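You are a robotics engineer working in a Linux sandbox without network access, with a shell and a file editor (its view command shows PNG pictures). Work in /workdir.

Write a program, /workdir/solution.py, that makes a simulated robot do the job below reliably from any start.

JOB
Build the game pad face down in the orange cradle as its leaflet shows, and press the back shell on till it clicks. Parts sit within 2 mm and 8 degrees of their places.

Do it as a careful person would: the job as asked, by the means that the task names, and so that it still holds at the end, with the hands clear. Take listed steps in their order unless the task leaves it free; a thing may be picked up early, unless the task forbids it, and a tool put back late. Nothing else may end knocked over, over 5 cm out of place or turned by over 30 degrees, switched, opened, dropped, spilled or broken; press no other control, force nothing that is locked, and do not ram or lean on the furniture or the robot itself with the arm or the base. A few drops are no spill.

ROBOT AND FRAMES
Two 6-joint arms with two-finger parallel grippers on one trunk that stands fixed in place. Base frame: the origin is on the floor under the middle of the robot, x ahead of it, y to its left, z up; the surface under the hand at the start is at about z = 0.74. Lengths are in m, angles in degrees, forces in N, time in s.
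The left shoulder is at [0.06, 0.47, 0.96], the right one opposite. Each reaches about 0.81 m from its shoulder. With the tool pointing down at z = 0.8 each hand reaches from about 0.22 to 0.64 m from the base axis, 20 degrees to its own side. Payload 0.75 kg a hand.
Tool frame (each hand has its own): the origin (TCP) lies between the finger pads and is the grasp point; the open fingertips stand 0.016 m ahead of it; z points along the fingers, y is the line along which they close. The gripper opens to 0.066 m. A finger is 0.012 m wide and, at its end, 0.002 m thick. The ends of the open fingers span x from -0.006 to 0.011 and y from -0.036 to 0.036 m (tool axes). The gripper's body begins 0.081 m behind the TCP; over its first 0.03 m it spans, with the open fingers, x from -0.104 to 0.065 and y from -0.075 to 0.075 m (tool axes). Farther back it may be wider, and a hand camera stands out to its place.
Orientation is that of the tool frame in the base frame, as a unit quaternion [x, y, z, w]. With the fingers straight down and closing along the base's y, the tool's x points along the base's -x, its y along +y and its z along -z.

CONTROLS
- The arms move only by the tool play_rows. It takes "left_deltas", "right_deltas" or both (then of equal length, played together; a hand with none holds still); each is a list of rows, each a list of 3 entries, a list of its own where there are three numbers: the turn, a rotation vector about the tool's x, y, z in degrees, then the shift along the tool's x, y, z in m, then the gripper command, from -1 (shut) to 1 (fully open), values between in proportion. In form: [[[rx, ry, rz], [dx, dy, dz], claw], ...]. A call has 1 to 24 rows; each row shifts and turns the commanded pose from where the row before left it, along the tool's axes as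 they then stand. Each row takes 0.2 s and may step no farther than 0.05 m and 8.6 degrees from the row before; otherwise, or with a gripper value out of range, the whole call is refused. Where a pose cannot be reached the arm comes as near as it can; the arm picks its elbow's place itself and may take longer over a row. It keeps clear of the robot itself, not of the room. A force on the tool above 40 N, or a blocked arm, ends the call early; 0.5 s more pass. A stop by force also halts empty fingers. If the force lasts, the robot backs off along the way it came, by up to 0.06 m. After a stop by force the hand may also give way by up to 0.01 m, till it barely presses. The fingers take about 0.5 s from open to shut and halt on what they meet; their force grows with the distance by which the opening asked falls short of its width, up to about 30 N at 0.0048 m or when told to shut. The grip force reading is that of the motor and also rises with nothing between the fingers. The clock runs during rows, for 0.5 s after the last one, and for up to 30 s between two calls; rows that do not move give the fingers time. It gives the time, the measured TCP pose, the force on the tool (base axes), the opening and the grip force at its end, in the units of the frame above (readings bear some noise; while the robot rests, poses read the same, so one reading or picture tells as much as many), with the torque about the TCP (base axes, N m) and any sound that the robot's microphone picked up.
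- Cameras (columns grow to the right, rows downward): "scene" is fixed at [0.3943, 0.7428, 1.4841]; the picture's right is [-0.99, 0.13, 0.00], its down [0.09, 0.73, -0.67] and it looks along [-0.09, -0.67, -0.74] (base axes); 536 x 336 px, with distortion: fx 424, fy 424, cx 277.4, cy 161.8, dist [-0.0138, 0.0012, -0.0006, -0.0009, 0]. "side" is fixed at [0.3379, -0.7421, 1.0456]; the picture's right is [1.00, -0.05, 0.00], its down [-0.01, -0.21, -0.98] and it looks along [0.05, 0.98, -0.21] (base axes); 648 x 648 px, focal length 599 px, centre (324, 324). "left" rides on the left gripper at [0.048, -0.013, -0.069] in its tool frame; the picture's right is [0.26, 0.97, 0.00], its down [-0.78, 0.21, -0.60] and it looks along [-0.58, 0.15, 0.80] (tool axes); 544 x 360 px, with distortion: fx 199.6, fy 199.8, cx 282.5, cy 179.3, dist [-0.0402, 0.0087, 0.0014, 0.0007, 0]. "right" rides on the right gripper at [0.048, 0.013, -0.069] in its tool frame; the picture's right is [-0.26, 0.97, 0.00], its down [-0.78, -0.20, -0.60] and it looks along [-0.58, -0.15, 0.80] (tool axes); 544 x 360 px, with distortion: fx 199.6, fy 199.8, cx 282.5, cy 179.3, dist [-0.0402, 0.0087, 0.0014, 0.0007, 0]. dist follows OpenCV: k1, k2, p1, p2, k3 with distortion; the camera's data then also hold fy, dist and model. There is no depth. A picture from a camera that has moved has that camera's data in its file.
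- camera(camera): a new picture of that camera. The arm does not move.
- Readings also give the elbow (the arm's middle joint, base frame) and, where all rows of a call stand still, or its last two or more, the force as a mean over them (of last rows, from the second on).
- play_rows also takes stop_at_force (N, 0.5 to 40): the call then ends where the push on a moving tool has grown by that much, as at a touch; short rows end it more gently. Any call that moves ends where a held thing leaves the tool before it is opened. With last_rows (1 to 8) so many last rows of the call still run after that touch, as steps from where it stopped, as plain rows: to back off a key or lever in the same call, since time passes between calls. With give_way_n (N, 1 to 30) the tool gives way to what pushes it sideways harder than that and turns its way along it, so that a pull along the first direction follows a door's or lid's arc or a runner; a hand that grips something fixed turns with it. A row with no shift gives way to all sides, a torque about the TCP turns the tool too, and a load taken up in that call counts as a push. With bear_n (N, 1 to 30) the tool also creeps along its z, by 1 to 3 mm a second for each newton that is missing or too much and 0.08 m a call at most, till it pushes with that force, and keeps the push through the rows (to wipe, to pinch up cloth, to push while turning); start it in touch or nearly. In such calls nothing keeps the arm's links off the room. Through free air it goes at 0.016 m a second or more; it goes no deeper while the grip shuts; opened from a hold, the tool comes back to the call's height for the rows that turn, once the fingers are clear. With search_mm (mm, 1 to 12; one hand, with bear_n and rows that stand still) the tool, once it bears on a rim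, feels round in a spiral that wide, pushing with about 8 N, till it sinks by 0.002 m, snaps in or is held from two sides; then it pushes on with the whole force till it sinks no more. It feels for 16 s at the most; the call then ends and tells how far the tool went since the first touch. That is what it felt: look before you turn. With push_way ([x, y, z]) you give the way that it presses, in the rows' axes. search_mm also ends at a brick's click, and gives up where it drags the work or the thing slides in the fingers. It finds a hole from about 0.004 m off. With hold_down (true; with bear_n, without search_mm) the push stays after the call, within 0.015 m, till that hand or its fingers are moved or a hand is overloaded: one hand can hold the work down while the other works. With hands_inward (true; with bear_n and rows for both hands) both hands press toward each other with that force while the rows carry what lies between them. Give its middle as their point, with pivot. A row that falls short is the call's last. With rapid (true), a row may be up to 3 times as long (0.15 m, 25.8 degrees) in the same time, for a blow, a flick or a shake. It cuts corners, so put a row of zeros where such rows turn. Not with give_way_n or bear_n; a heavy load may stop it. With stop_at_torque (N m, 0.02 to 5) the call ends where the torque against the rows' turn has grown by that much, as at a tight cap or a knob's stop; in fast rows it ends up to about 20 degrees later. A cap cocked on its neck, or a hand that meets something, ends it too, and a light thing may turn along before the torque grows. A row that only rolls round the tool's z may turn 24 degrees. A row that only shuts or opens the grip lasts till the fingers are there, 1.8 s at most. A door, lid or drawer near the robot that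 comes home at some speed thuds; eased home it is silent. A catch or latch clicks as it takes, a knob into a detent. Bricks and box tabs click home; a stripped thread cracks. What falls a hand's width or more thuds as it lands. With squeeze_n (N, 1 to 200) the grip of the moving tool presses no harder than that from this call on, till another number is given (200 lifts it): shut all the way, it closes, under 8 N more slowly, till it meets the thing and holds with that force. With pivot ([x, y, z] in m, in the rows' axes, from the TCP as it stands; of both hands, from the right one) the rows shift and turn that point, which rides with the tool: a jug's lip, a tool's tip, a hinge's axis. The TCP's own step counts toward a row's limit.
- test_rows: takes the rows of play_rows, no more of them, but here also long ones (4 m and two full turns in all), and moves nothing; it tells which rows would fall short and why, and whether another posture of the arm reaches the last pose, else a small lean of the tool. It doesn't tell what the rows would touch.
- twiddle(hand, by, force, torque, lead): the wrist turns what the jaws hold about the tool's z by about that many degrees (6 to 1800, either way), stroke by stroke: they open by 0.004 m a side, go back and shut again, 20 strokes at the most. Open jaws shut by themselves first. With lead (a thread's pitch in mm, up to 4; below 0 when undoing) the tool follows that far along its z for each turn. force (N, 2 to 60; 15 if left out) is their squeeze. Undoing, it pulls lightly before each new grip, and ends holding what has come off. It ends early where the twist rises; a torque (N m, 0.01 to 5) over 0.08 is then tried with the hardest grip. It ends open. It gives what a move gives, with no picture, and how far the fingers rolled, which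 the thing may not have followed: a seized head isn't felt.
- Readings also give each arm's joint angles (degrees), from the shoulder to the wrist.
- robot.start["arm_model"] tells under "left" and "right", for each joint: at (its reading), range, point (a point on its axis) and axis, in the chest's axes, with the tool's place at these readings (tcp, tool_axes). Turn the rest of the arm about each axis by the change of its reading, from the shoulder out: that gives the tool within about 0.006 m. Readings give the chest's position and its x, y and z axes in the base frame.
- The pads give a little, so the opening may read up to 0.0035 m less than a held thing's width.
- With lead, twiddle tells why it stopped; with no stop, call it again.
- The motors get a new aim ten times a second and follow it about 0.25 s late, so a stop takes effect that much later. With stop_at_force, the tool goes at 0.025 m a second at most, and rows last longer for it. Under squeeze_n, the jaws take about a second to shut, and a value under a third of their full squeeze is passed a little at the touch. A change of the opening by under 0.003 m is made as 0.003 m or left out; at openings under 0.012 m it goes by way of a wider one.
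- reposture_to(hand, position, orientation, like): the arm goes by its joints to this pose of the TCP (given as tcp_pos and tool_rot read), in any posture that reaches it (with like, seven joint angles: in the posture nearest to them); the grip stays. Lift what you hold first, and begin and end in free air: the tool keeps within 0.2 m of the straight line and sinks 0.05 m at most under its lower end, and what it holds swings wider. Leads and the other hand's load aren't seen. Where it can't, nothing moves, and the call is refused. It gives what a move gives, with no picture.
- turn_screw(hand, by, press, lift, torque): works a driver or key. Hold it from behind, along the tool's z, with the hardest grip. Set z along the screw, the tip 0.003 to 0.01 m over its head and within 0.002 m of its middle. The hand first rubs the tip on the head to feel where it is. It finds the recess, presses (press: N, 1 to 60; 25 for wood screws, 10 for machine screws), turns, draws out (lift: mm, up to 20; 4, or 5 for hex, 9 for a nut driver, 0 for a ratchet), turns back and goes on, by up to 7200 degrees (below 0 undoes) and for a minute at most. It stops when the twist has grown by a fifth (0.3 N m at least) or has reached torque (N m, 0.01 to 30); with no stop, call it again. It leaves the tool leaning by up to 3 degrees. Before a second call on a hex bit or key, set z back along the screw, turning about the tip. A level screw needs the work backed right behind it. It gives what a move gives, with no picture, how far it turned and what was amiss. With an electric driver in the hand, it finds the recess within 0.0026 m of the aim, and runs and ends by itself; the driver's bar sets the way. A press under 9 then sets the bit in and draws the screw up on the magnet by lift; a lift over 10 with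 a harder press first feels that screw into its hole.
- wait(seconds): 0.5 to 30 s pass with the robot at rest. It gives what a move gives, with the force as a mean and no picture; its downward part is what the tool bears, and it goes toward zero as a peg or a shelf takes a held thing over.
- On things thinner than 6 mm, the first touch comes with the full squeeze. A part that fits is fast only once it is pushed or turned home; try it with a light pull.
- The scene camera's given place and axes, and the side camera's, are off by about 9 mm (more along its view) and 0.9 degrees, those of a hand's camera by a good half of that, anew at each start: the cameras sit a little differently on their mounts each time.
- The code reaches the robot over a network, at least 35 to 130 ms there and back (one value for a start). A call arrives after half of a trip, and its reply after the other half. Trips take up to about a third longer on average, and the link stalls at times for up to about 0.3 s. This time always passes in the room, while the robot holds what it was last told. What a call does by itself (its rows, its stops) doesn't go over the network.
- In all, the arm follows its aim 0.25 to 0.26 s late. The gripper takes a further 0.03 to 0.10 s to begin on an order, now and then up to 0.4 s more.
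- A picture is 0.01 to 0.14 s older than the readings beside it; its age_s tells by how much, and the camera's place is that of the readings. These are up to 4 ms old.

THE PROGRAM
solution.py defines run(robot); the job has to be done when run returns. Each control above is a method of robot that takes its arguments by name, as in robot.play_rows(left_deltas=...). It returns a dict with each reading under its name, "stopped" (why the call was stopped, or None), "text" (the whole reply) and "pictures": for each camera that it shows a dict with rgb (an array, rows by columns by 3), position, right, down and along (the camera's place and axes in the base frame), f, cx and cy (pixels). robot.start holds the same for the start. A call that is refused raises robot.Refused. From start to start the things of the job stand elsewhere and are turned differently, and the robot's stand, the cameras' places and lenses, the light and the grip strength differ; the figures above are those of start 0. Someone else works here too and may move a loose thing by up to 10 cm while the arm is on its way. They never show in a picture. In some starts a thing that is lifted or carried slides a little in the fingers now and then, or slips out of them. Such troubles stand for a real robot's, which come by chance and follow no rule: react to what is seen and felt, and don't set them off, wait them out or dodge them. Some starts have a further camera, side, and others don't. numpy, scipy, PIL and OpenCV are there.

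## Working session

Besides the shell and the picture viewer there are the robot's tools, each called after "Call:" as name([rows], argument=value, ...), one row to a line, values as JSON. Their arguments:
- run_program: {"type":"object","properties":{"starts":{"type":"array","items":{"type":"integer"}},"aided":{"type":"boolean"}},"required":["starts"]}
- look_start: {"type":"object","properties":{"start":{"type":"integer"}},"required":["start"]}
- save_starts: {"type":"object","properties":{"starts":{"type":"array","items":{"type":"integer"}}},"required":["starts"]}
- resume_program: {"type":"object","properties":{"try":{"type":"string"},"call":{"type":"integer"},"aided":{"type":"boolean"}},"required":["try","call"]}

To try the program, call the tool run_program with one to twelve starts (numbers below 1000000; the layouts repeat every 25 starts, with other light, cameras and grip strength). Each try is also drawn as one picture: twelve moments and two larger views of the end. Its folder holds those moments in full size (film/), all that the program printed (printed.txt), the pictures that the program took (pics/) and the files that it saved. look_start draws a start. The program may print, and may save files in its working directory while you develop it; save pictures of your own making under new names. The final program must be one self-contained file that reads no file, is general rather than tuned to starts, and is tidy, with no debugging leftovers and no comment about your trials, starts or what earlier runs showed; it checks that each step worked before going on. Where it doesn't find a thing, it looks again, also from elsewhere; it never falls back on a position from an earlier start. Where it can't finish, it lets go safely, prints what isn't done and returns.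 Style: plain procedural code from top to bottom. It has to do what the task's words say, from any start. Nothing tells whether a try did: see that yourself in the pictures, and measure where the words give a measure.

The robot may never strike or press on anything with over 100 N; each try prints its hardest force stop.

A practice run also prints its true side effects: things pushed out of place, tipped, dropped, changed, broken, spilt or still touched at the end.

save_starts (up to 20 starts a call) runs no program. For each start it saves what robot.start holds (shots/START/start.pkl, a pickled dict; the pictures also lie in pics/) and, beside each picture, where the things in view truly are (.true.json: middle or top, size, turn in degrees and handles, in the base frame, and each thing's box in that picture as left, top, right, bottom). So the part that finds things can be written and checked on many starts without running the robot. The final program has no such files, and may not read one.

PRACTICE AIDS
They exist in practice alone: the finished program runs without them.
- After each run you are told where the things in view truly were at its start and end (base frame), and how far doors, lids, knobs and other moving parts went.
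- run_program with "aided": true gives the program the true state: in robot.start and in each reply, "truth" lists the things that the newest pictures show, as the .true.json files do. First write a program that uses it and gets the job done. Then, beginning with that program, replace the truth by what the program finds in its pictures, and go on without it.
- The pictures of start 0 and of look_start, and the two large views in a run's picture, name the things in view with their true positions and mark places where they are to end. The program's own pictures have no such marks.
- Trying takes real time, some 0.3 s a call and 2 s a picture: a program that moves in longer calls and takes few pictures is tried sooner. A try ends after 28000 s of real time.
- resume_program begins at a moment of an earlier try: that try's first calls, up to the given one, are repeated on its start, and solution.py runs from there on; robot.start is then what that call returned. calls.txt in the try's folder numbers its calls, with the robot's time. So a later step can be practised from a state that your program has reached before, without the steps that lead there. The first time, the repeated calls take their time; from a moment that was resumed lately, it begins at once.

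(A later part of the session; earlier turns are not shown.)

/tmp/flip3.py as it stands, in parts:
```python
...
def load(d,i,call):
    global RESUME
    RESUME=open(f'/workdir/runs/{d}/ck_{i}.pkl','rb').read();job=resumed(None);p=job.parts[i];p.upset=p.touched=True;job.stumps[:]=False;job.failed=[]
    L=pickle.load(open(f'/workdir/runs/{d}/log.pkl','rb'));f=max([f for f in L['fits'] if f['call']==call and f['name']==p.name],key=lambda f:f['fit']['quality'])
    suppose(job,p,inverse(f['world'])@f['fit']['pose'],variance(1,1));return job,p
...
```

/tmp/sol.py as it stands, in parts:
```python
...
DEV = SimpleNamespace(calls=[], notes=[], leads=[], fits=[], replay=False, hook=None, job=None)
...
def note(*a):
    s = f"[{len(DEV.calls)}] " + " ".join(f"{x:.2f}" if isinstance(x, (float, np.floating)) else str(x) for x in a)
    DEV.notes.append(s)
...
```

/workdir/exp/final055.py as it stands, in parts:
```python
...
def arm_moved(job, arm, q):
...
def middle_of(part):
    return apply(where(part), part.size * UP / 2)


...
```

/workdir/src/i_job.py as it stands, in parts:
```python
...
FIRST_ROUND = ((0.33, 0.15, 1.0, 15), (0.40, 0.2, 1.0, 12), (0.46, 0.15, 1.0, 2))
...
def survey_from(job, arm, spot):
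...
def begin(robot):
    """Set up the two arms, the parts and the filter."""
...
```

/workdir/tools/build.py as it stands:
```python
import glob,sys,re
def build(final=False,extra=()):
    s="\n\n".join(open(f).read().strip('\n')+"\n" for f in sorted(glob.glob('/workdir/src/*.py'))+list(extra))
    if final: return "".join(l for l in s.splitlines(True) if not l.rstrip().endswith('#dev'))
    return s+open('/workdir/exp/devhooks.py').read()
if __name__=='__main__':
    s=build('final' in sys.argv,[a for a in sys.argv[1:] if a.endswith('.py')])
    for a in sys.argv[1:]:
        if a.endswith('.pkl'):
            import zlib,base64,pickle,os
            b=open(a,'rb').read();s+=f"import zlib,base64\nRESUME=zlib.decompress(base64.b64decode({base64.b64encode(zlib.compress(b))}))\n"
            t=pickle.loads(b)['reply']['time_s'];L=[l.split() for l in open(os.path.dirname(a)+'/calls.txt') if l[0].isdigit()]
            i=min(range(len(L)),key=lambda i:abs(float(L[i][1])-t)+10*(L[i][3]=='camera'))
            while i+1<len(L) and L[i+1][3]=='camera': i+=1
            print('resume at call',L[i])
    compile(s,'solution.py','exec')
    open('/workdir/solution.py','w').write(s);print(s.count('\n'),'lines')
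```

View /workdir/v/817.png

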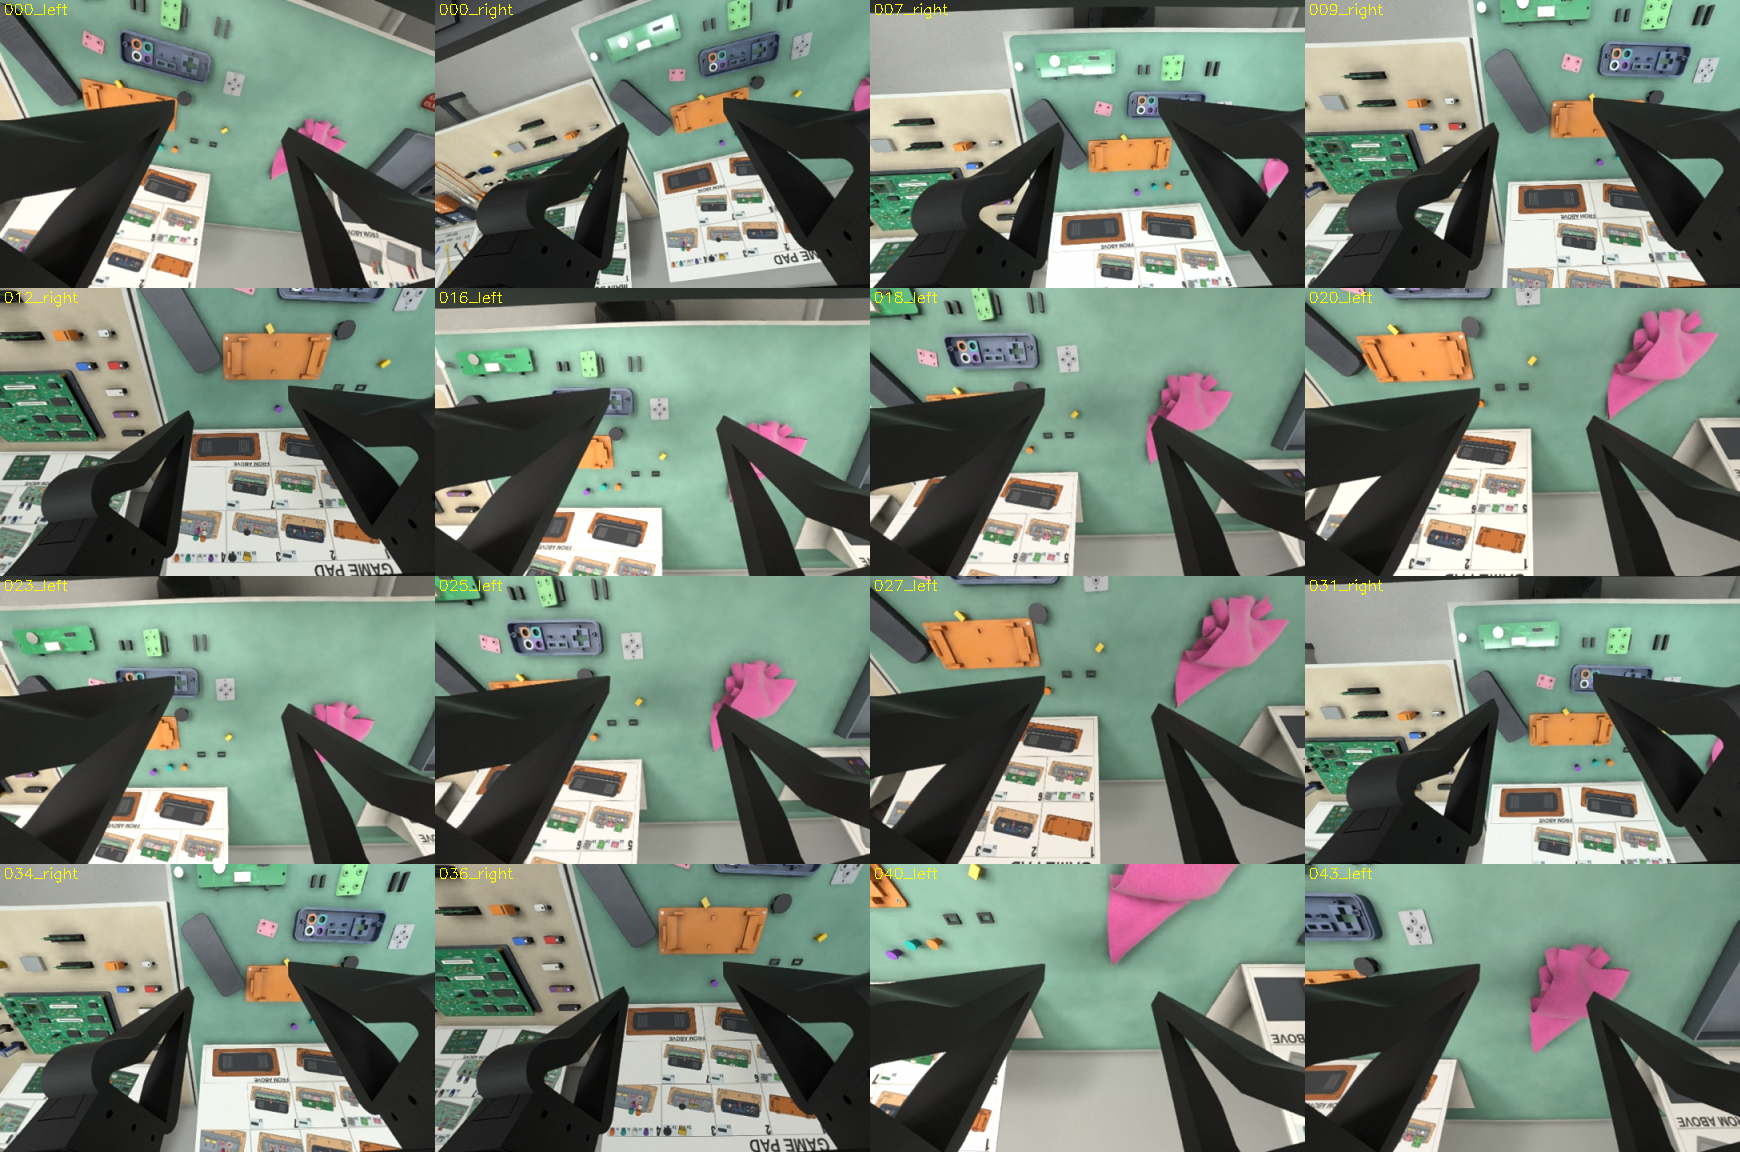

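```bash
cd /workdir && cat src/f_seeing.py
```

```text
# ---------------------------------------------------------------- finding and following the parts in the pictures

MAP_CORNER, MAP_SIZE = np.array([0.04, -0.6]), np.array([800, 1200])
STUMP_HEIGHT = 0.008
FREE_MARGIN = 7
TARGET = 0
COST = attrgetter("cost")


def camera_pose(picture):
    left, _, right = np.linalg.svd(np.c_[picture["right"], picture["down"], picture["along"]])
    return make_pose(left @ right, picture["position"])


def calibrate_camera(arm, picture):
    """Learn from the open fingers how the camera sits on the hand, and from the mat how it sees colours."""
    view, mount = make_view(picture), inverse(forward(arm.hand, arm.q)) @ camera_pose(picture)
    mesh, doubt, fits = finger_mesh(arm.opening), adjoint(mount) @ variance(0.4, (4, 4, 8)) @ adjoint(mount).T, []
    for depth in np.arange(-15, 22, 3) * MM:
        pose = shift(0, 0, depth) @ inverse(mount)
        for reach in (60, 16):
            pose = best_shift(view, [(FINGERS, mesh, pose)], FINGERS, -UP, reach)[1]
        fits.append(fit_pose(view, [(FINGERS, mesh, pose)], FINGERS, -mount[2, :3], pose, inverse(mount), doubt,
                             WIDE_SEARCH))
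    fit = max(filter(None, fits), key=lambda fit: fit.quality)
    red, green, blue = view.image.transpose(2, 0, 1)
    mat = view.image[(green > 1.15 * red) & (green > 1.02 * blue) & (green > 60)]
    if fit.quality > arm.eye_quality and len(mat) > 10000:
        arm.eye, arm.eye_quality = fit.pose, fit.quality
        arm.gains = np.float32(PAINT["mat"] / np.median(mat, axis=0))
    note("eye", arm.hand, fit.share, fit.quality, arm.gains)  #dev


def tone(colours):
    """Colours on a scale on which light and shade count for little."""
    logs = np.log(np.maximum(np.float32(colours), 0) + 12)
    return logs - 0.75 * logs.mean(axis=-1, keepdims=True)


def unlike(view, paint):
    return np.linalg.norm(view.tones - tone(PAINT[paint]), axis=2)


def look(job, arm):
    """A new picture from a hand's camera."""
    picture = job.robot.camera(camera=arm.hand)["pictures"][arm.hand]
    if arm.eye_quality < 0.5 and arm.opening > 0.06 and not load_of(job, arm):
        calibrate_camera(arm, picture)
    view = make_view(picture)
    view.image *= arm.gains
    view.arm, view.fingers = arm, (FINGERS, finger_mesh(arm.opening), arm.eye)
    view.tones = tone(cv2.GaussianBlur(view.image, (0, 0), 1.2)[::FINE, ::FINE])
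    view.hidden = grow(render(view, [view.fingers], np.zeros(2), view.size, 1 / FINE).face > 0, 3)
    view.mat = (unlike(view, "mat") < 0.14) & ~view.hidden
    return view


def load_of(job, arm):
    return next((part for part in job.parts if part.parent is arm), None)


def world_in(view):
    """Pose of the base frame in the camera."""
    return view.arm.eye @ inverse(where(view.arm))


def on_map(view, mask, height):
    """Which cells of the map, taken at this height over the table, lie in a mask of the picture."""
    pose = world_in(view) @ shift(*MAP_CORNER, TABLE_Z + height)
    lens = np.array([[view.focal, 0, view.centre[0]], [0, view.focal, view.centre[1]], [0, 0, FINE]])
    to_picture = lens @ np.c_[pose[:3, 1] * MM, pose[:3, 0] * MM, pose[:3, 3]]
    steep = rays(view, FINE * np.indices(mask.shape)[::-1].transpose(1, 2, 0)) @ pose[:3, 2] < -0.45
    return cv2.warpPerspective(np.uint8(mask & steep), to_picture, tuple(MAP_SIZE[::-1]),
                               flags=cv2.WARP_INVERSE_MAP | cv2.INTER_NEAREST) > 0


def covered_by(view, parts, paints=PAINT):
    """The pixels that show these paints on these parts, as far as their places are known."""
    bodies = [(TARGET, part.mesh, world_in(view) @ where(part)) for part in parts if part.pose is not None]
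    drawing = render(view, bodies, np.zeros(2), view.size, 1 / FINE)
    wanted = np.array([paint in paints for paint in PAINT])[drawing.paint] & (drawing.owner == TARGET)
    return grow(wanted[drawing.face], 1)


def sample(view, pose, points):
    return cv2.remap(view.image, np.float32([project(view, apply(pose, points))]), None, cv2.INTER_LINEAR)[0]


def colour_at(view, part, outline, height):
    """The colour that a picture shows along an outline on a part, at this height (mm) in the part's frame."""
    return np.median(sample(view, world_in(view) @ where(part), at_height(outline, height) * MM), axis=0)


def shows_contacts(view, pad, pose):
    """Whether the picture is dark where a pad has its contacts, at this pose in the camera. Its back is plain."""
    contacts, ring = pad.mesh.middle[np.isclose(pad.mesh.middle[:, 2], pad.size[2])], at_height(circle(3), 0) * MM
    inner, outer = ([sample(view, pose, spot + size * ring).sum(axis=1) for spot in contacts] for size in (1, 4))
    return np.median(np.min(inner, axis=1)) < 0.68 * np.percentile(outer, 75)


def note_mat(job, view):
    """Mark on the map where a picture shows bare mat, and where it does so with a safe margin."""
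    bare = on_map(view, view.mat, 0)
    job.bare |= bare
    job.free |= ~grow(cv2.medianBlur(np.uint8(~bare), 3), FREE_MARGIN)


def note_stumps(job, view):
    """Mark on the map the rests and holders that a close picture shows."""
    strange = (view.tones[..., 1] - view.tones[..., 0] < 0.09) & ~view.hidden & ~grow(covered_by(view, job.parts), 1)
    job.stumps |= on_map(view, strange, STUMP_HEIGHT - MM)
    job.stumps &= ~on_map(view, view.mat, MM)
    note_mat(job, view)


def shape_of(part):
    """A part's mesh as it is now: between the fingers a key is in the shade, and a rubber pad is squashed."""
    mesh, held = SimpleNamespace(**vars(part.mesh)), part.parent is not None and part.parent.kind == "arm"
    if held and part.kind == "key":
        mesh.light = 0.0
    if held and part.kind == "pad":
        across = np.abs(part.pose[1, :3]).argmax()
        squash = max(0, 1 - (part.parent.opening + 0.8 * MM) / part.size[across])
        scale = 1 + squash * np.where(np.arange(3) == across, -1, 0.4)
        mesh.start, mesh.end, mesh.middle = mesh.start * scale, mesh.end * scale, mesh.middle * scale
    return mesh


def scenery(job, view, part, pose):
    """The bodies to draw for a part at this pose in the camera: itself, the fingers and its neighbours."""
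    def cone(thing, at):
        distance = norm(at[:3, 3])
        return at[:3, 3] / distance, np.arcsin(min(1, (norm(thing.size) / 2 + 0.012) / distance))

    bodies, camera = [(TARGET, shape_of(part), pose), view.fingers], world_in(view)
    axis, width = cone(part, pose)
    for other in job.parts:
        if other is not part and other.pose is not None:
            at = camera @ where(other)
            other_axis, other_width = cone(other, at)
            if axis @ other_axis > np.cos(width + other_width):
                bodies.append((TARGET + 1, other.mesh, at))
    return bodies


def believable(fit, share):
    """Whether about this share of a fit's edges is in the picture, in the right colours. Of many, fewer will do."""
    return (fit is not None and fit.share > share - min(fit.count / 4000, 0.15) and fit.count >= 10
            and fit.support.min() > share - 0.4 and fit.tint < 0.06)


def refit(view, bodies, fit, prior, doubt):
    """Where the picture doesn't bear out a fit's turn or place, try again from either side of it."""
    start, length = fit.pose, np.ptp(bodies[0][1].start[:, 0])
    strides = np.diag([0, 0, 0.01 / length, 0.003 + 0.06 * length, 0.004, 0])[2:5]
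    for axis, step in product(np.argsort(fit.support), (1, -1, 2, -2)):
        if fit.share > 0.25 and fit.count > 40 and fit.support[axis] < 0.5:
            guess = start @ from_twist(step * strides[axis])
            other = fit_pose(view, bodies, TARGET, world_in(view)[:3, 2], guess, prior, doubt, WIDE_SEARCH)
            fit = other if other and other.quality > fit.quality else fit
    return fit


def take_in(job, view, part, fit):
    """Correct the filter by a fit. Blur distorts a small thing, so its distance and its turn count for less."""
    pose, matrix = relative(job, view.arm, part)
    surprise, middle = to_twist(inverse(view.arm.eye @ pose) @ fit.pose), shift(0, 0, part.size[2] / 2)
    sight = inverse(fit.pose @ middle)[:3, 3]
    pixels = part.size.max() * view.focal / norm(sight)
    blur = 1.2 / pixels + (13 / pixels) ** 2
    noise = variance(0.05 + 35 * blur, 0.7 * norm(sight))
    noise[3:, 3:] += np.outer(sight, sight) * blur ** 2
    correct(job, matrix, fit.information, fit.information @ surprise + fit.pull,
            adjoint(middle) @ noise @ adjoint(middle).T)


def track(job, view, part, share=0.62, quality=0.0):
    """Fit a part near where it is expected, and correct the filter by it. False if it isn't seen there."""
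    pose, matrix = relative(job, view.arm, part)
    pose, up = view.arm.eye @ pose, world_in(view)[:3, 2]
    if pose[2, 3] < 0.02:
        return False
    doubt = 4 * matrix @ job.doubt @ matrix.T + variance(0.5, 0.5)
    bodies = scenery(job, view, part, pose)
    reach = np.clip(np.sqrt(np.trace(doubt[3:, 3:])) * view.focal / pose[2, 3], 8, 80)
    fit = fit_pose(view, bodies, TARGET, up, pose, pose, doubt, CLOSE_SEARCH) if reach < 14 else None
    if not believable(fit, 0.85):
        guess = best_shift(view, bodies, TARGET, up, reach)[1]
        wide = fit_pose(view, bodies, TARGET, up, guess, pose, doubt, WIDE_SEARCH)
        fit = max(filter(None, (fit, wide)), key=lambda fit: fit.quality, default=None)
        fit = fit and refit(view, bodies, fit, pose, doubt)
    note_fit("track", job, view, part, fit, pose)  #dev
    if not believable(fit, share) or fit.quality < quality:
        return False
    surprise = to_twist(inverse(pose) @ fit.pose)
    if surprise @ np.linalg.solve(doubt, surprise) > 12:
        return False
    take_in(job, view, part, fit)
    return True


def middle_of(part):
    return apply(where(part), part.size * UP / 2)


def spot_under(part):
    return shift(*middle_of(part)[:2], TABLE_Z) @ rot("z", yaw_of(where(part)))


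def lose(job, part):
    """The part is not where it was thought to be. Once touched, it may lie any way round, and on other things."""
    part.missed.append(spot_under(part))
    part.sure, part.done, part.upset = False, False, part.touched
    suppose(job, part, None, 0)


def often_missed(part, spot):
    return sum(apart(spot, place) < 0.02 for place in part.missed) >= 3


def coloured_like(view, part):
    """The pixels that have about a part's colour."""
    colour = tone(PAINT[part.paint])
    limit = np.minimum(unlike(view, "mat"), 0.2 + 0.4 * norm(colour - colour.mean()))
    return (unlike(view, part.paint) < limit) & ~view.hidden


def rather_shows(view, other, part):
    """Whether what was taken for another part has rather this one's hue."""
    shown = covered_by(view, [other])
    colours = view.image[::FINE, ::FINE][shown & coloured_like(view, part)]
    own, others = (off_colour(colours, np.array(PAINT[thing.paint])) for thing in (part, other))
    return np.sum(own < others) > 0.25 * np.sum(shown) + 10


def patches(job, view, part):
    """Patches of a part's colour and about its size, the likeliest first, as poses on the table under them."""
    distance, colour, heights = unlike(view, part.paint), tone(PAINT[part.paint]), height_map(job, part)
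    others = [other for other in job.parts if other is not part]
    alike = [paint for paint in PAINT if not part.upset or norm(tone(PAINT[paint]) - colour) < 0.3]
    mask = coloured_like(view, part) & ~covered_by(view, others, alike)
    camera, familiar, found = inverse(world_in(view)), view.mat | covered_by(view, others), []
    span = int((part.size[1] + 0.02) * view.focal / FINE / (camera[2, 3] - TABLE_Z))
    mask &= ~grow(~grow(familiar | view.hidden, span), span + 1)
    _, labels, stats, _ = cv2.connectedComponentsWithStats(np.uint8(mask))
    for label in 1 + np.flatnonzero(stats[1:, cv2.CC_STAT_AREA] >= 10):
        blob = labels == label
        ways = rays(view, FINE * np.argwhere(blob)[:, ::-1]) @ camera[:3, :3].T
        if ways[:, 2].max() > -0.15:
            continue
        for level in TABLE_Z + np.array([0.026, 0.018, 0.01]):
            points = camera[:2, 3] + ways[:, :2] * (level - camera[2, 3]) / ways[:, 2:]
            if part.upset and np.median(heights[cells(points)]) > level - 0.01:
                break
        (x, y), sides, angle = cv2.minAreaRect(np.float32(points))
        misfit = norm(np.log((np.sort(sides) + 0.004) / (np.sort(part.size[:2]) + 0.004)))
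        if misfit < 0.7 and 0.17 < x < 0.76 and abs(y) < 0.52:
            rim = grow(blob, 5) & ~grow(blob, 2) & ~view.hidden
            surround = familiar[rim].sum() / (rim.sum() + 1)
            if surround > 0.3:
                pose = shift(x, y, TABLE_Z) @ rot("z", angle + 90 * (sides[1] > sides[0]))
                found.append((misfit + 3 * np.median(distance[blob]) - surround, pose))
    return [pose for _, pose in sorted(found, key=lambda entry: entry[0])]


def laid_down(part, turn):
    """The pose, over a spot, of a part that lies there turned like this."""
    return shift(*-apply(turn, part.size * UP / 2)[:2], -apply(turn, part.mesh.start)[:, 2].min()) @ turn


def resting_poses(part, rise):
    """The ways a part may lie on something this high at a spot, and the doubt about them in the spot's axes."""
    period = 360 // part.turns
    uneven = rise > MM or part.kind in ("pad", "board") or part.upset and part.kind != "key"
    doubt = variance((8, 8, 15), (15, 15, 4)) if uneven else variance((0.05, 0.05, 15), (15, 15, 0.05))
    if part.kind == "key":
        turns = [rot("z", turn) for turn in range(0, period, 15)]
        if part.upset:
            turns += [turn @ rot("x", 180) for turn in turns]
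            turns += [rot("z", turn) @ rot(axis, 80) for turn in range(0, 360, 20) for axis in "xy"[:1 + period // 180]]
        return [laid_down(part, turn) for turn in turns if not uneven], doubt
    turns = [base + extra for base in range(0, period, 90 if part.kind == "pad" else 180) for extra in (-7, 0, 7)]
    leans = [("x", 0)] + [("x", 16), ("x", -16)] * int(uneven) + [("y", 16), ("y", -16)] * (part.kind == "pad")
    raised = shift(0, 0, max(rise, 0.006 * uneven))
    return [raised @ rot("z", turn) @ rot(*lean) for turn in turns for lean in leans], doubt


def share_for(part):
    """The share of its edges by which a part is recognised: less, the more often it was missed."""
    return max(0.56, 0.7 - 0.08 * (part.kind == "board") - 0.04 * len(part.missed))


def recognise(job, view, part, spot, reach=0.008):
    """Try each way the part may lie near a spot on the table, and adopt the best if the picture bears it out."""
    camera, hand = world_in(view), sensitivity(job, view.arm)
    up, depth, others = camera[:3, 2], (camera @ spot)[2, 3], scenery(job, view, part, camera @ spot)[1:]
    if depth < 0.03:
        return False
    rise = np.percentile(height_map(job, part)[cells(apply(spot, part.mesh.start))], 70) - TABLE_Z if part.upset else 0
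    (restings, spot_doubt), guesses, fits = resting_poses(part, rise), [], []

    def attempt(pose, doubt, fit=None):
        bodies, sway = [(TARGET, part.mesh, pose)] + others, adjoint(inverse(pose) @ view.arm.eye) @ hand
        seen_doubt = doubt + sway @ job.doubt @ sway.T
        fit = (refit(view, bodies, fit, pose, seen_doubt) if fit
               else fit_pose(view, bodies, TARGET, up, pose, pose, seen_doubt, WIDE_SEARCH))
        note_fit("recognise", job, view, part, fit, pose)  #dev
        if fit and fit.tint < 0.06 and fit.count > part.upset * min(part.size[0] * view.focal / depth, 60):
            fits.append((pose, doubt, fit, seen_doubt))
            fits.sort(key=lambda entry: -entry[2].quality)

    for resting in restings:
        bodies, turn = [(TARGET, part.mesh, camera @ spot @ resting)] + others, adjoint(inverse(resting))
        guesses.append((*best_shift(view, bodies, TARGET, up, (reach + 0.15 * part.size[0]) * view.focal / depth),
                        turn @ spot_doubt @ turn.T))
    for _, pose, doubt in sorted(guesses, key=lambda guess: -guess[0])[:8 if part.upset else 3]:
        attempt(pose, doubt)
    if fits and part.turns == 1:
        attempt(fits[0][2].pose @ rot("z", 180), fits[0][1])
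    if not fits or fits[0][2].share < 0.4:
        return False
    attempt(*fits[0][:3])
    face_down = part.kind == "pad" and part.upset and not shows_contacts(view, part, fits[0][2].pose)
    if face_down:
        back, doubt, fits[:] = fits[0][2].pose @ shift(0, 0, 2 * MM), fits[0][1], []
        for axis in "xy":
            attempt(back @ rot(axis, 180), doubt)
    if not fits or not believable(fits[0][2], share_for(part) + 0.28 * face_down):
        return False
    pose, doubt, fit, seen_doubt = fits[0]
    surprise = to_twist(inverse(pose) @ fit.pose)
    expected = surprise @ np.linalg.solve(seen_doubt, surprise) < 20
    suppose(job, part, inverse(camera) @ pose, doubt if expected else variance(10, 10))
    take_in(job, view, part, fit)
    part.sure = norm(fit.pose[:3, 3]) < 0.19
    return True


def discover(job, view, part):
    """Look for a part anywhere in a picture. From afar and in glare, it may have been taken for a later one."""
    for other in job.parts:
        if part.tries and not other.tries and other.kind == part.kind and rather_shows(view, other, part):
            suppose(job, other, None, 0)
    spots = [spot for spot in patches(job, view, part) if not often_missed(part, spot)][:3]
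    found = any(recognise(job, view, part, spot) for spot in spots)
    part.sure, part.hints = False, [] if found else part.hints + spots
    return found


# ---------------------------------------------------------------- finding a key that has fallen among other parts

def mismatch(tones, colours):
    miss = tones - tone(colours)
    return np.linalg.norm(miss - 0.5 * miss.mean(axis=-1, keepdims=True), axis=-1)


def agreement(shot, window, drawn):
    """For each pixel of a window, how well the edges and colours of a drawing agree with the picture."""
    edges, miss = edge_field(2 * drawn), mismatch(shot.tones[window], cv2.GaussianBlur(drawn, (0, 0), 0.9))
    return np.sum(edges * (2 * shot.edges[window] - edges), axis=2) - 2 * np.minimum(miss, 0.8)


def make_shot(job, view, key):
    """A picture, a drawing of all that is known in it, and where it shows a key's colour instead."""
    camera = world_in(view)
    known = [(TARGET, part.mesh, camera @ where(part)) for part in job.parts if part.pose is not None]
    drawing = render(view, known + [view.fingers], np.full(2, -0.5), view.size, 1 / FINE)
    ground, own = shade(drawing, camera[:3, 2])[drawing.face], mismatch(view.tones, 0.8 * np.array(PAINT[key.paint]))
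    trace = (own < np.minimum(mismatch(view.tones, cv2.GaussianBlur(ground, (0, 0), 0.9)) - 0.05, 0.3)) & ~view.hidden
    shot = SimpleNamespace(focal=view.focal / FINE, centre=view.centre / FINE, size=view.size // FINE, camera=camera,
                           tones=view.tones, edges=edge_field(2 * view.image[::FINE, ::FINE]), ground=ground,
                           near=drawing.near, trace=cv2.GaussianBlur(np.float32(trace), (0, 0), 400 * key.size[0]))
    shot.without = agreement(shot, np.s_[:], ground)
    return shot


def gain_from(shot, key, pose):
    """How much better the drawing agrees with the picture if it has a key at this pose."""
    bodies = [(TARGET, key.mesh, shot.camera @ pose)]
    frame = window_for(shot, bodies, TARGET, 6)
    if frame is None:
        return 0.0
    drawing, window = render(shot, bodies, *frame), tuple(map(slice, frame[0], frame[0] + frame[1]))[::-1]
    in_front = (drawing.near > shot.near[window])[..., None]
    drawn = np.where(in_front, shade(drawing, shot.camera[:3, 2])[drawing.face], shot.ground[window])
    return np.sum(agreement(shot, window, drawn) - shot.without[window])


def locate(job, key, shots, spot):
    """Seek the pose, on or against the other parts, at which a key best explains pictures from several sides."""
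    heights, dice, centred = height_map(job), np.random.default_rng(key.tries), shift(*-key.size * UP / 2)
    under, beside = -widened(-heights, 1), widened(heights, 6)
    places = np.mgrid[-100:101:2, -100:101:2, 5:38:2].reshape(3, 101 * 101, -1).T * MM + spot[:3, 3]
    votes = sum(cv2.remap(shot.trace, np.float32(project(shot, apply(shot.camera, places))), None, cv2.INTER_LINEAR)
                ** 0.5 for shot in shots) * (widened(heights, 12)[cells(places[0])] > TABLE_Z + MM)

    def rated(pose):
        points = apply(pose @ centred, key.mesh.start)
        unrest = max(0, -clearance(under, points)) + max(0, clearance(beside, points) - MM)
        gain = sum(gain_from(shot, key, pose @ centred) for shot in shots)
        return SimpleNamespace(pose=pose, cost=25 * unrest / MM - gain)

    def jogged(guess, stride):
        return min(guess, rated(guess.pose @ from_twist(stride * dice.normal(0, twist_scale(14, 1.8)))), key=COST)

    if votes.max() < 1.4:
        return False
    middle, finds = places.reshape(-1, 3)[votes.argmax()], []
    turns = np.array(sorted(Rotation.random(300, dice).as_matrix(), key=lambda turn: turn[2, 2]))
    for alike in np.split(turns, (50, 150, 250)):
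        guesses = [rated(make_pose(turn, middle - 0.004 * max(turn[2, 2], 0) * UP)) for turn in alike]
        for stride in np.geomspace(1, 0.1, 110):
            guesses = [jogged(guess, stride) for guess in sorted(guesses, key=COST)[:int(10.1 * stride)]]
        finds += guesses
    best = min(finds, key=COST)
    note("LOCATE", key.name, votes.max(), [round(find.cost) for find in finds], "tilt", round(tilt_of(best.pose)), (inverse(where(job.shell)) @ best.pose)[:3, 3] * 1e3)  #dev
    key.sure = best.cost < -75 * key.size[0] / MM
    if key.sure:
        suppose(job, key, inverse(where(job.shell)) @ best.pose @ centred, variance(3, 0.7), job.shell)
        attach(job, key, None)
    return key.sure
```

```bash
cd /workdir && cat exp/early.py exp/survey_test.py | cut -c1-220; ls -t exp | head -14 | tr '\n' ' '
```

```text
_look0 = look
def look(job, arm):
    note("ERR", arm.hand, arm.errors[:8], arm.errors[8:11] * 1e3, "tcp", job.reply[arm.hand + "_tcp_pos"], "belief", where(arm)[:3, 3] * 1e3, "cmd", arm.command[:3, 3] * 1e3)
    if len(DEV.calls) > 62:
        raise StopIteration
    return _look0(job, arm)
# usage: survey_test.py program.py out.pkl half  -> replays the first survey of recorded starts
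import glob,pickle,sys,os,json
exec(open(sys.argv[1]).read())
OUT={};LOG=[];NOW={}
def calibrate_camera(arm,picture): arm.eye,arm.eye_quality,arm.gains=NOW['eyes'][arm.hand]
def travel(job,arm,goal):
    h,q,NOW['pic']=NOW['pics'].pop(0);assert h==arm.hand;arm_moved(job,arm,q);return True
_take_in=take_in
def take_in(job,view,part,fit):
    pose,matrix=relative(job,view.arm,part);s=to_twist(inverse(view.arm.eye@pose)@fit.pose)
    LOG.append((6-len(NOW['pics']),sys._getframe(1).f_code.co_name,part.name,fit.share,fit.quality,fit.count,s));_take_in(job,view,part,fit)
starts=sorted(int(os.path.basename(f)[:-4]) for f in glob.glob('exp/surveys/*.pkl'))
for n in (starts[int(sys.argv[3])::2] if len(sys.argv)==4 and int(sys.argv[3])<2 else map(int,sys.argv[3:])):
    NOW.update(pickle.load(open(f'exp/surveys/{n}.pkl','rb')));LOG=[]
    robot=SimpleNamespace(start={**NOW['start'],'pictures':dict(left=0,right=0)},camera=lambda camera:{'pictures':{camera:NOW['pic']}})
    job=begin(robot)
    for arm,spot in product(job.arms[::-1],FIRST_ROUND): survey_from(job,arm,spot)
    OUT[n]=dict(errors={a.hand:a.errors for a in job.arms},parts={p.name:None if p.pose is None else middle_of(p) for p in job.parts},log=LOG)
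    pickle.dump(OUT,open(sys.argv[2],'wb'))
dragged.py final055.py pinch5.py pinch4.py pinch3.py pinch2.py pinch.py barred.py letgo_stat.py final053.py src049 peek.py final049.py mistake_test.py 
```

```bash
cd /workdir && python tools/build.py exp/early.py; ls exp/surveys | wc -l; grep -l "exp/surveys" exp/*.py; grep -n "PAINT = " -A8 src/*.py | cut -c1-150; grep -n "def off_colour" -A8 src/*.py | cut -c1-150
```

```text
2234 lines
165
exp/dbg702.py
exp/mistake_test.py
exp/survey_data.py
exp/survey_test.py
src/c_models.py:4:PAINT = {"mat": (96, 135, 116), "vague": (30, 30, 30), "finger": (30, 32, 30), "navy": (72, 80, 108),
src/c_models.py-5-         "cradle": (205, 125, 62), "steel": (170, 170, 170), "black": (58, 57, 60), "charcoal": (78, 78, 84),
src/c_models.py-6-         "yellow": (220, 185, 70), "orange": (225, 125, 55), "teal": (50, 155, 150), "purple": (130, 70, 175),
src/c_models.py-7-         "white": (215, 213, 205), "grey": (145, 145, 150), "lime": (120, 190, 118), "pink": (222, 140, 160),
src/c_models.py-8-         "green": (55, 140, 85)}
src/c_models.py-9-BUTTON_COLOURS = ("orange", "teal", "white", "purple")
src/c_models.py-10-BUTTON_HOLES = ((-55, 10), (-35, 10), (-55, -10), (-35, -10))
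src/c_models.py-11-FINGERTIP = np.array([4.9, 0, 16.46]) * MM
src/c_models.py-12-
src/d_vision.py:218:def off_colour(seen, painted):
src/d_vision.py-219-    """How far colours are from their paint, allowing for shade and for glare."""
src/d_vision.py-220-    seen, painted = ((colours + 8) / np.sum(colours + 8, axis=-1, keepdims=True) - 1 / 3 for colours in (seen, painted))
src/d_vision.py-221-    strength = np.sum(seen * painted, axis=-1, keepdims=True) / (np.sum(painted ** 2, axis=-1, keepdims=True) + 1e-9)
src/d_vision.py-222-    return np.linalg.norm(seen - np.clip(strength, 0.4, 1.4) * painted, axis=-1)
src/d_vision.py-223-
src/d_vision.py-224-
src/d_vision.py-225-def edge_offsets(edges, expected, spread):
src/d_vision.py-226-    """For each edge point the best fitting offset near the expected one, and how well it fits."""
```

Call:
run_program(starts=[817], aided=true)

```text
start 817: the program crashed; ended at 103 s after 63 calls; force stops 0; side effects: pad key1 is still touched; picture: runs/058_start817/film.png
truly, at the start (base frame, m): front shell middle [0.345, 0.008, 0.752], turned 88.0 degrees; direction key middle [0.415, 0.051, 0.747], turned -64.0 degrees; pad button middle [0.554, 0.041, 0.747], turned 30.0 degrees; pad button middle [0.555, 0.004, 0.747], turned 176.0 degrees; pad button middle [0.261, -0.288, 0.747], turned 32.0 degrees; pad button middle [0.57, -0.041, 0.747], turned -125.0 degrees; menu key middle [0.47, 0.153, 0.747], turned 139.0 degrees; menu key middle [0.414, -0.083, 0.747], turned -144.0 degrees; direction contact pad middle [0.363, 0.147, 0.742], turned -88.0 degrees; button contact pad middle [0.271, 0.01, 0.749], turned -90.0 degrees; menu contact pad middle [0.35, -0.128, 0.742], turned -106.0 degrees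; pad circuit board middle [0.26, -0.181, 0.753], turned -89.0 degrees; back shell middle [0.406, -0.232, 0.748], turned -150.0 degrees; clock oscillator middle [0.415, -0.375, 0.751], turned -90.0 degrees; pink cloth middle [0.466, 0.383, 0.759], its own corners [[0.438, 0.344, 0.741], [0.393, 0.415, 0.76], [0.396, 0.357, 0.757], [0.597, 0.319, 0.757]], 23% lying open; program chip middle [0.47, -0.375, 0.749], turned -90.0 degrees
truly, at the end (base frame, m): front shell middle [0.463, -0.065, 0.763], turned -90.0 degrees; direction key middle [0.415, 0.051, 0.747], turned -64.0 degrees; pad button middle [0.554, 0.041, 0.747], turned 30.0 degrees; pad button middle [0.555, 0.004, 0.747], turned 176.0 degrees; pad button middle [0.261, -0.288, 0.747], turned 32.0 degrees; pad button middle [0.57, -0.041, 0.747], turned -125.0 degrees; menu key middle [0.47, 0.153, 0.747], turned 139.0 degrees; menu key middle [0.453, -0.055, 0.774], turned -91.0 degrees; direction contact pad middle [0.363, 0.147, 0.742], turned -88.0 degrees; button contact pad middle [0.271, 0.01, 0.749], turned -90.0 degrees; menu contact pad middle [0.35, -0.128, 0.742], turned -106.0 degrees; pad circuit board middle [0.26, -0.181, 0.753], turned -89.0 degrees; back shell middle [0.406, -0.232, 0.748], turned -150.0 degrees; leaflet middle [0.723, -0.061, 0.873], turned -89.0 degrees; contact cleaner can middle [0.283, 0.615, 0.792], turned -90.0 degrees; pink cloth middle [0.466, 0.383, 0.759], its own corners [[0.438, 0.344, 0.741], [0.393, 0.415, 0.76], [0.396, 0.357, 0.757], [0.597, 0.319, 0.757]], 23% lying open
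Traceback (most recent call last):
  File "solution.py", line 2227, in run
    try: _run(_Rec(robot))
         ~~~~^^^^^^^^^^^^^
  File "solution.py", line 2146, in run
    assemble(job)
    ~~~~~~~~^^^^^
  File "solution.py", line 2140, in assemble
    advance(job, part)
    ~~~~~~~^^^^^^^^^^^
  File "solution.py", line 2103, in advance
    if not (move_part(job, plan, part) and check_seat(job, plan.arm, part)):
            ~~~~~~~~~^^^^^^^^^^^^^^^^^
  File "solution.py", line 2054, in move_part
    if plan.spot is None and put_in(job, plan, part):
                             ~~~~~~^^^^^^^^^^^^^^^^^
  File "solution.py", line 1926, in put_in
    watch_load(job, arm, part)
    ~~~~~~~~~~^^^^^^^^^^^^^^^^
  File "solution.py", line 1781, in watch_load
    view = look(job, arm)
  File "solution.py", line 2160, in look
    raise StopIteration
StopIteration
```

```bash
cd /workdir && cat exp/survey_data.py exp/dbg702.py | cut -c1-240; grep -n "front shell\|cradle\|eye" runs/058_start817/notes.txt | head -30 | cut -c1-150
```

```text
# collects the start pictures and first survey pictures of earlier runs -> exp/surveys/N.pkl (with calibrated eyes)
import glob,pickle,sys,os,json
sys.path.insert(0,'tools')
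import build
exec(build.build(True))
os.makedirs('exp/surveys',exist_ok=True)
S=[pickle.load(open(f'shots/{n}/start.pkl','rb')) for n in range(30)]
MOUNT={h:from_twist(np.mean([to_twist(inverse(read_pose(s,h))@camera_pose(s['pictures'][h])) for s in S],axis=0)) for h in HANDS}
def from_pics(d):
    def pic(f):
        p=json.load(open(f[:-4]+'.json'));p['rgb']=cv2.imread(f)[...,::-1].copy();return p
    fs=[f for f in sorted(glob.glob(d+'/pics/*t.png')) if '/000_' not in f][:6]
    return {h:pic(f'{d}/pics/000_{h}.png') for h in HANDS},[(f[:-4].split('_')[-1],pic(f)) for f in fs]
def from_log(d):
    L=pickle.load(open(d+'/log.pkl','rb'))
    dec=lambda p:{**p,'rgb':p['rgb'] if np.ndim(p['rgb'])==3 else cv2.imdecode(p['rgb'],1)}
    assert L['start']['time_s']<1
    return {h:dec(L['start']['pictures'][h]) for h in HANDS},[(c[1]['camera'],dec(c[2]['pictures'][c[1]['camera']])) for c in L['calls'][:17] if c[0]=='camera'][:6]
starts=sorted({int(d.split('start')[1]) for d in glob.glob('runs/*_start*')})
for n in starts[int(sys.argv[1])::2]:
    if os.path.exists(f'exp/surveys/{n}.pkl'): continue
    for d in sorted(glob.glob(f'runs/*_start{n}'))[::-1]:
        got=None
        for how in (from_pics,from_log):
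            try:
                first,pics=how(d)
                if [h for h,p in pics]==['right']*3+['left']*3 and min(p['position'][2] for h,p in pics)>1: got=1;break
            except Exception as e: pass
        if not got: continue
        start={'pictures':first}
        for h in HANDS:
            T=camera_pose(first[h])@inverse(MOUNT[h])
            start.update({h+'_tcp_pos':T[:3,3],h+'_tool_rot':Rotation.from_matrix(T[:3,:3]).as_quat(),h+'_gripper_width':0.066})
        job=begin(SimpleNamespace(start=start));start.pop('pictures')
        pickle.dump(dict(start=start,eyes={a.hand:(a.eye,a.eye_quality,a.gains) for a in job.arms},
                         pics=[(h,joints_for(h,camera_pose(p)@inverse(MOUNT[h])),p) for h,p in pics]),open(f'exp/surveys/{n}.pkl','wb'))
        break
import glob,pickle,sys,os,json
sys.path.insert(0,'tools')
import build
exec(build.build(True))
np.set_printoptions(precision=3,suppress=True,linewidth=170)
n=702;d='runs/048_start702'
NOW=pickle.load(open(f'exp/surveys/{n}.pkl','rb'))
S=[pickle.load(open(f'shots/{k}/start.pkl','rb')) for k in range(30)]
MOUNT={h:from_twist(np.mean([to_twist(inverse(read_pose(s,h))@camera_pose(s['pictures'][h])) for s in S],axis=0)) for h in HANDS}
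def calibrate_camera(arm,picture): arm.eye,arm.eye_quality,arm.gains=NOW['eyes'][arm.hand]
def travel(job,arm,goal):
    h,q,NOW['pic']=NOW['pics'].pop(0);arm_moved(job,arm,q);return True
robot=SimpleNamespace(start={**NOW['start'],'pictures':dict(left=0,right=0)},camera=lambda camera:{'pictures':{camera:NOW['pic']}})
job=begin(robot)
for arm,spot in product(job.arms[::-1],FIRST_ROUND): survey_from(job,arm,spot)
for p in job.parts: print(p.name,None if p.pose is None else middle_of(p))
print([a.gains for a in job.arms],PAINT)
part=[p for p in job.parts if p.name=='orange button'][0]
part.pose=None
for name in '007_right 009_right 205_right 207_right 225_right 227_right'.split():
    f=f'{d}/pics/{name}.png';p=json.load(open(f[:-4]+'.json'));p['rgb']=cv2.imread(f)[...,::-1].copy()
    arm=job.arms[1];NOW['pic']=p;arm_moved(job,arm,joints_for('right',camera_pose(p)@inverse(MOUNT['right'])))
    view=look(job,arm)
    white=job.parts[7];keep=globals().setdefault('keep',white.pose);white.pose=keep;part.pose=None;part.tries=1
    shown=covered_by(view,[white])
    print(name,rather_shows(view,white,part),discover(job,view,part),white.pose is None)
1:[0] eye left 1.00 0.91 [0.73 0.79 0.78]
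2:[0] eye right 0.97 0.86 [0.83 0.84 0.82]
4:[5]   recognise cradle s0.94 q0.71 n462 t0.02 d0.40 [-0.35  2.66 -1.45  3.24 -1.9  -4.07]
5:[5]   recognise cradle s0.94 q0.70 n459 t0.02 d0.40 [-0.54  2.61  5.56  2.79 -9.85 -4.11]
6:[5]   recognise cradle s0.94 q0.71 n463 t0.02 d0.40 [-0.2   2.69 -8.45  2.38 -8.48 -4.06]
7:[5]   recognise cradle s0.94 q0.71 n462 t0.02 d0.40 [-0.35  2.66 -1.45  3.24 -1.9  -4.07]
8:[5]   recognise front shell s0.40 q0.24 n299 t0.02 d0.37 [-0.54  0.2   0.11 -8.41  0.34  7.59]
9:[5]   recognise front shell s0.39 q0.24 n293 t0.03 d0.37 [ 0.54 -0.21  0.1   5.7  -0.75  7.76]
10:[5]   recognise front shell s0.39 q0.24 n295 t0.02 d0.37 [-0.58  0.16  7.11 -9.25 -2.35  7.51]
11:[5]   recognise front shell s0.41 q0.24 n310 t0.02 d0.37 [-0.05  0.14 -0.03 -0.12  0.43  1.54]
46:[7]   track cradle s1.00 q0.66 n285 t0.01 d0.39 [ 0.49 -0.42  0.12 -0.61  0.8   0.85]
55:[7]   recognise front shell s0.89 q0.67 n1003 t0.02 d0.41 [-0.02 -0.06 -0.59  0.87  0.44 -0.48]
56:[7]   recognise front shell s0.88 q0.67 n992 t0.02 d0.41 [-0.05 -0.07  6.4   1.56 -4.58 -0.5 ]
57:[7]   recognise front shell s0.54 q0.25 n626 t0.02 d0.41 [ 0.17  0.1  -5.05  0.8   3.06 -0.25]
58:[7]   recognise front shell s0.48 q0.30 n546 t0.02 d0.41 [ 0.03  0.07  0.01 -0.03  0.07  0.02]
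59:[7]   recognise front shell s0.89 q0.67 n1003 t0.02 d0.41 [-0.02 -0.06 -0.59  0.87  0.44 -0.48]
69:[9]   track cradle s0.99 q0.69 n620 t0.01 d0.36 [ 0.43  0.15 -0.12 -0.62  0.43 -0.81]
70:[9]   track front shell s0.94 q0.66 n215 t0.02 d0.39 [-0.97  0.16  0.09  0.72  0.08 -1.55]
86:[12]   track cradle s0.93 q0.70 n207 t0.03 d0.44 [ -3.18   0.29  -0.53  -3.52 -15.    -1.23]
87:[12]   track front shell s0.95 q0.65 n284 t0.02 d0.37 [-0.39 -0.54  0.21 -1.63 -0.08 -3.01]
105:[14]   track cradle s1.00 q0.68 n81 t0.02 d0.44 [ 0.06 -0.09  0.12 -1.21 -0.92  0.28]
106:[14]   track front shell s0.95 q0.68 n1102 t0.02 d0.39 [-0.01  0.31 -0.02 -1.84 -0.16 -1.61]
120:[16]   track cradle s0.97 q0.67 n792 t0.02 d0.40 [ 0.07  0.21 -0.15 -1.32  0.56 -2.07]
121:[16]   track front shell s1.00 q0.85 n168 t0.02 d0.36 [-0.4  -0.04 -0.05 -0.69 -0.04 -0.96]
134:[16] ===== front shell t 32.10
135:[16] plan front shell right w58.0 g8 c0.0 lean 0 tilt 0 cost 1.05 spot None q [ 59.  57.  56.  -0.  68. -30.]
137:[19]   recognise front shell s0.95 q0.60 n1143 t0.02 d0.15 [-0.    0.33  0.07 -0.36  0.03  1.44]
138:[19]   recognise front shell s0.63 q0.39 n755 t0.02 d0.15 [ 0.   -0.37  0.07  1.93 -0.42  1.55]
139:[19]   recognise front shell s0.24 q0.08 n292 t0.01 d0.15 [-0.17  0.18 -3.09 -0.89  0.5  -0.6 ]
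140:[19]   recognise front shell s0.62 q0.39 n749 t0.02 d0.15 [-0.05 -0.09 -0.01 -0.06  0.01  0.13]
```

```bash
cd /workdir && export OMP_NUM_THREADS=1 OPENBLAS_NUM_THREADS=1 && python tools/build.py final && sed -i "s/for d in sorted(glob.glob(f'runs\/\*_start{n}'))\[::-1\]:/for d in sorted(glob.glob(f'runs\/*_start{n}')):/" exp/survey_data.py && (python exp/survey_data.py 0 & python exp/survey_data.py 1; wait) && ls exp/surveys | wc -l && cat > exp/dbg817.py <<'E'
import glob,pickle,sys,os,json
sys.path.insert(0,'tools')
import build
exec(build.build(False))
np.set_printoptions(precision=3,suppress=True,linewidth=170)
n=817;d='runs/057_start817'
NOW=pickle.load(open(f'exp/surveys/{n}.pkl','rb'))
def calibrate_camera(arm,picture): arm.eye,arm.eye_quality,arm.gains=NOW['eyes'][arm.hand]
def travel(job,arm,goal):
    h,q,NOW['pic']=NOW['pics'].pop(0);arm_moved(job,arm,q);note('PIC');return True
robot=SimpleNamespace(start={**NOW['start'],'pictures':dict(left=0,right=0)},camera=lambda camera:{'pictures':{camera:NOW['pic']}})
job=begin(robot)
for arm,spot in product(job.arms[::-1],FIRST_ROUND): survey_from(job,arm,spot)
for p in job.parts: print(p.name,None if p.pose is None else middle_of(p))
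print([(a.gains,a.eye_quality) for a in job.arms])
print("\n".join(l[:110] for l in DEV.notes if 'PIC' in l or 'shell' in l or 'cradle' in l))
E
python exp/dbg817.py
```

```text
2127 lines
200
cradle [ 0.465 -0.066  0.749]
front shell None
first menu key [ 0.416 -0.084  0.747]
second menu key [0.47  0.152 0.747]
direction key [0.416 0.05  0.747]
orange button [0.556 0.041 0.747]
teal button [0.557 0.004 0.747]
white button [ 0.264 -0.291  0.747]
purple button [ 0.572 -0.041  0.747]
menu contact pad [ 0.352 -0.13   0.742]
direction contact pad [0.363 0.146 0.742]
button contact pad [0.273 0.008 0.749]
circuit board [ 0.263 -0.183  0.752]
back shell [0.347 0.006 0.748]
[(array([0.733, 0.791, 0.78 ], dtype=float32), 0.9086098655664546), (array([0.829, 0.845, 0.818], dtype=float32), 0.8603650678767346)]
[0] PIC
[0]   recognise cradle s0.94 q0.71 n459 t0.02 d0.40 [-0.263  2.706 -1.691  2.812 -1.732 -3.986]
[0]   recognise cradle s0.93 q0.72 n456 t0.02 d0.40 [-0.457  2.644  5.328  3.885 -7.583 -3.973]
[0]   recognise cradle s0.93 q0.71 n450 t0.02 d0.40 [-0.114  2.743 -8.691  1.947 -8.259 -3.892]
[0]   recognise cradle s0.93 q0.72 n456 t0.02 d0.40 [-0.457  2.644  5.328  3.885 -7.583 -3.973]
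[0]   recognise front shell s0.40 q0.25 n299 t0.02 d0.37 [ -0.551   0.224   0.094 -10.251   0.915   8.16 ]
[0]   recognise front shell s0.40 q0.25 n289 t0.03 d0.37 [ 0.552 -0.214  0.117  5.951 -0.162  8.139]
[0]   recognise front shell s0.29 q0.19 n160 t0.03 d0.38 [-0.013 -0.039  6.966  0.666 -0.524  1.348]
[0]   recognise front shell s0.39 q0.25 n291 t0.03 d0.37 [ 0.067 -0.147 -0.014  0.172 -0.474  1.573]
[0]   recognise back shell s0.21 q0.15 n34 t0.05 d0.39 [-0.014 -0.006 -0.19  -2.103  0.817 -0.22 ]
[0]   recognise back shell s0.15 q0.03 n28 t0.04 d0.37 [ 0.044 -0.05  -3.995  2.313  6.347 -0.17 ]
[0]   recognise back shell s0.19 q0.04 n36 t0.05 d0.37 [ 0.065 -0.033 -0.926  5.101  4.74   0.638]
[0]   recognise back shell s0.47 q0.26 n83 t0.03 d0.39 [-0.246 -0.051 -2.822  1.4   -6.278 -1.12 ]
[0]   recognise back shell s0.14 q0.04 n30 t0.04 d0.40 [-0.003  0.018 12.762  0.699 13.011 -0.076]
[0]   recognise back shell s0.71 q0.37 n111 t0.03 d0.39 [-0.081 -0.006 -6.623  1.22  -6.072 -0.812]
[0]   recognise back shell s0.71 q0.37 n111 t0.03 d0.39 [-0.081 -0.006 -6.623  1.22  -6.072 -0.812]
[0] PIC
[0]   track cradle s1.00 q0.68 n285 t0.01 d0.39 [ 0.606  0.323 -0.131 -1.588  2.7    0.879]
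[0]   track back shell s0.72 q0.38 n190 t0.04 d0.40 [ 0.664  2.543 -0.016 -3.642 -5.039  2.567]
[0]   recognise front shell s0.26 q0.09 n263 t0.02 d0.35 [ 0.016 -0.008 -1.31   3.601 -1.159  0.05 ]
[0]   recognise front shell s0.12 q0.03 n125 t0.02 d0.35 [-0.067  0.004  3.704 -8.3   -5.475  0.683]
[0]   recognise front shell s0.25 q0.09 n273 t0.02 d0.35 [-0.017  0.009 -1.341 -4.391  1.022  0.041]
[0]   recognise front shell s0.22 q0.08 n234 t0.02 d0.35 [-0.029  0.023 -0.192 -8.789  0.09   0.122]
[0] PIC
[0]   track cradle s0.97 q0.70 n620 t0.01 d0.36 [ 0.131  0.494 -0.224  0.513 -0.562  0.566]
[0]   track back shell s0.99 q0.65 n200 t0.04 d0.38 [-0.337  0.026 -0.309  2.    -1.175 -2.511]
[0]   recognise front shell s0.18 q0.08 n214 t0.03 d0.35 [ 0.007 -0.003  0.365  3.419  1.195  0.12 ]
[0]   recognise front shell s0.19 q0.07 n223 t0.02 d0.35 [ 0.036 -0.027  0.774 10.131  0.96   0.53 ]
[0]   recognise front shell s0.15 q0.08 n183 t0.03 d0.35 [-0.013 -0.012 -6.377  8.852  1.714  0.076]
[0]   recognise front shell s0.15 q0.08 n182 t0.03 d0.35 [-0.012 -0.006  0.25   4.687 -0.182  0.075]
[0] PIC
[0]   track cradle s0.95 q0.69 n215 t0.03 d0.44 [ -3.324  -0.279  -0.286  -0.606 -12.985  -1.222]
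[0]   track back shell s0.68 q0.27 n78 t0.04 d0.38 [ -2.362  -0.067   2.584  -2.069  -2.399 -12.215]
[0] PIC
[0]   track cradle s1.00 q0.65 n63 t0.02 d0.44 [-0.069 -0.327  0.337 -1.139 -1.292 -0.676]
[0]   track back shell s0.67 q0.34 n190 t0.04 d0.39 [-0.452 -0.915 -0.23  -0.508 -4.238 -4.647]
[0] PIC
[0]   track cradle s0.95 q0.65 n778 t0.02 d0.40 [-0.265  0.318 -0.013 -1.173  0.448 -2.447]
[0]   track back shell s0.97 q0.73 n184 t0.04 d0.37 [-0.497 -0.074 -0.153 -0.594 -0.384 -1.979]
```

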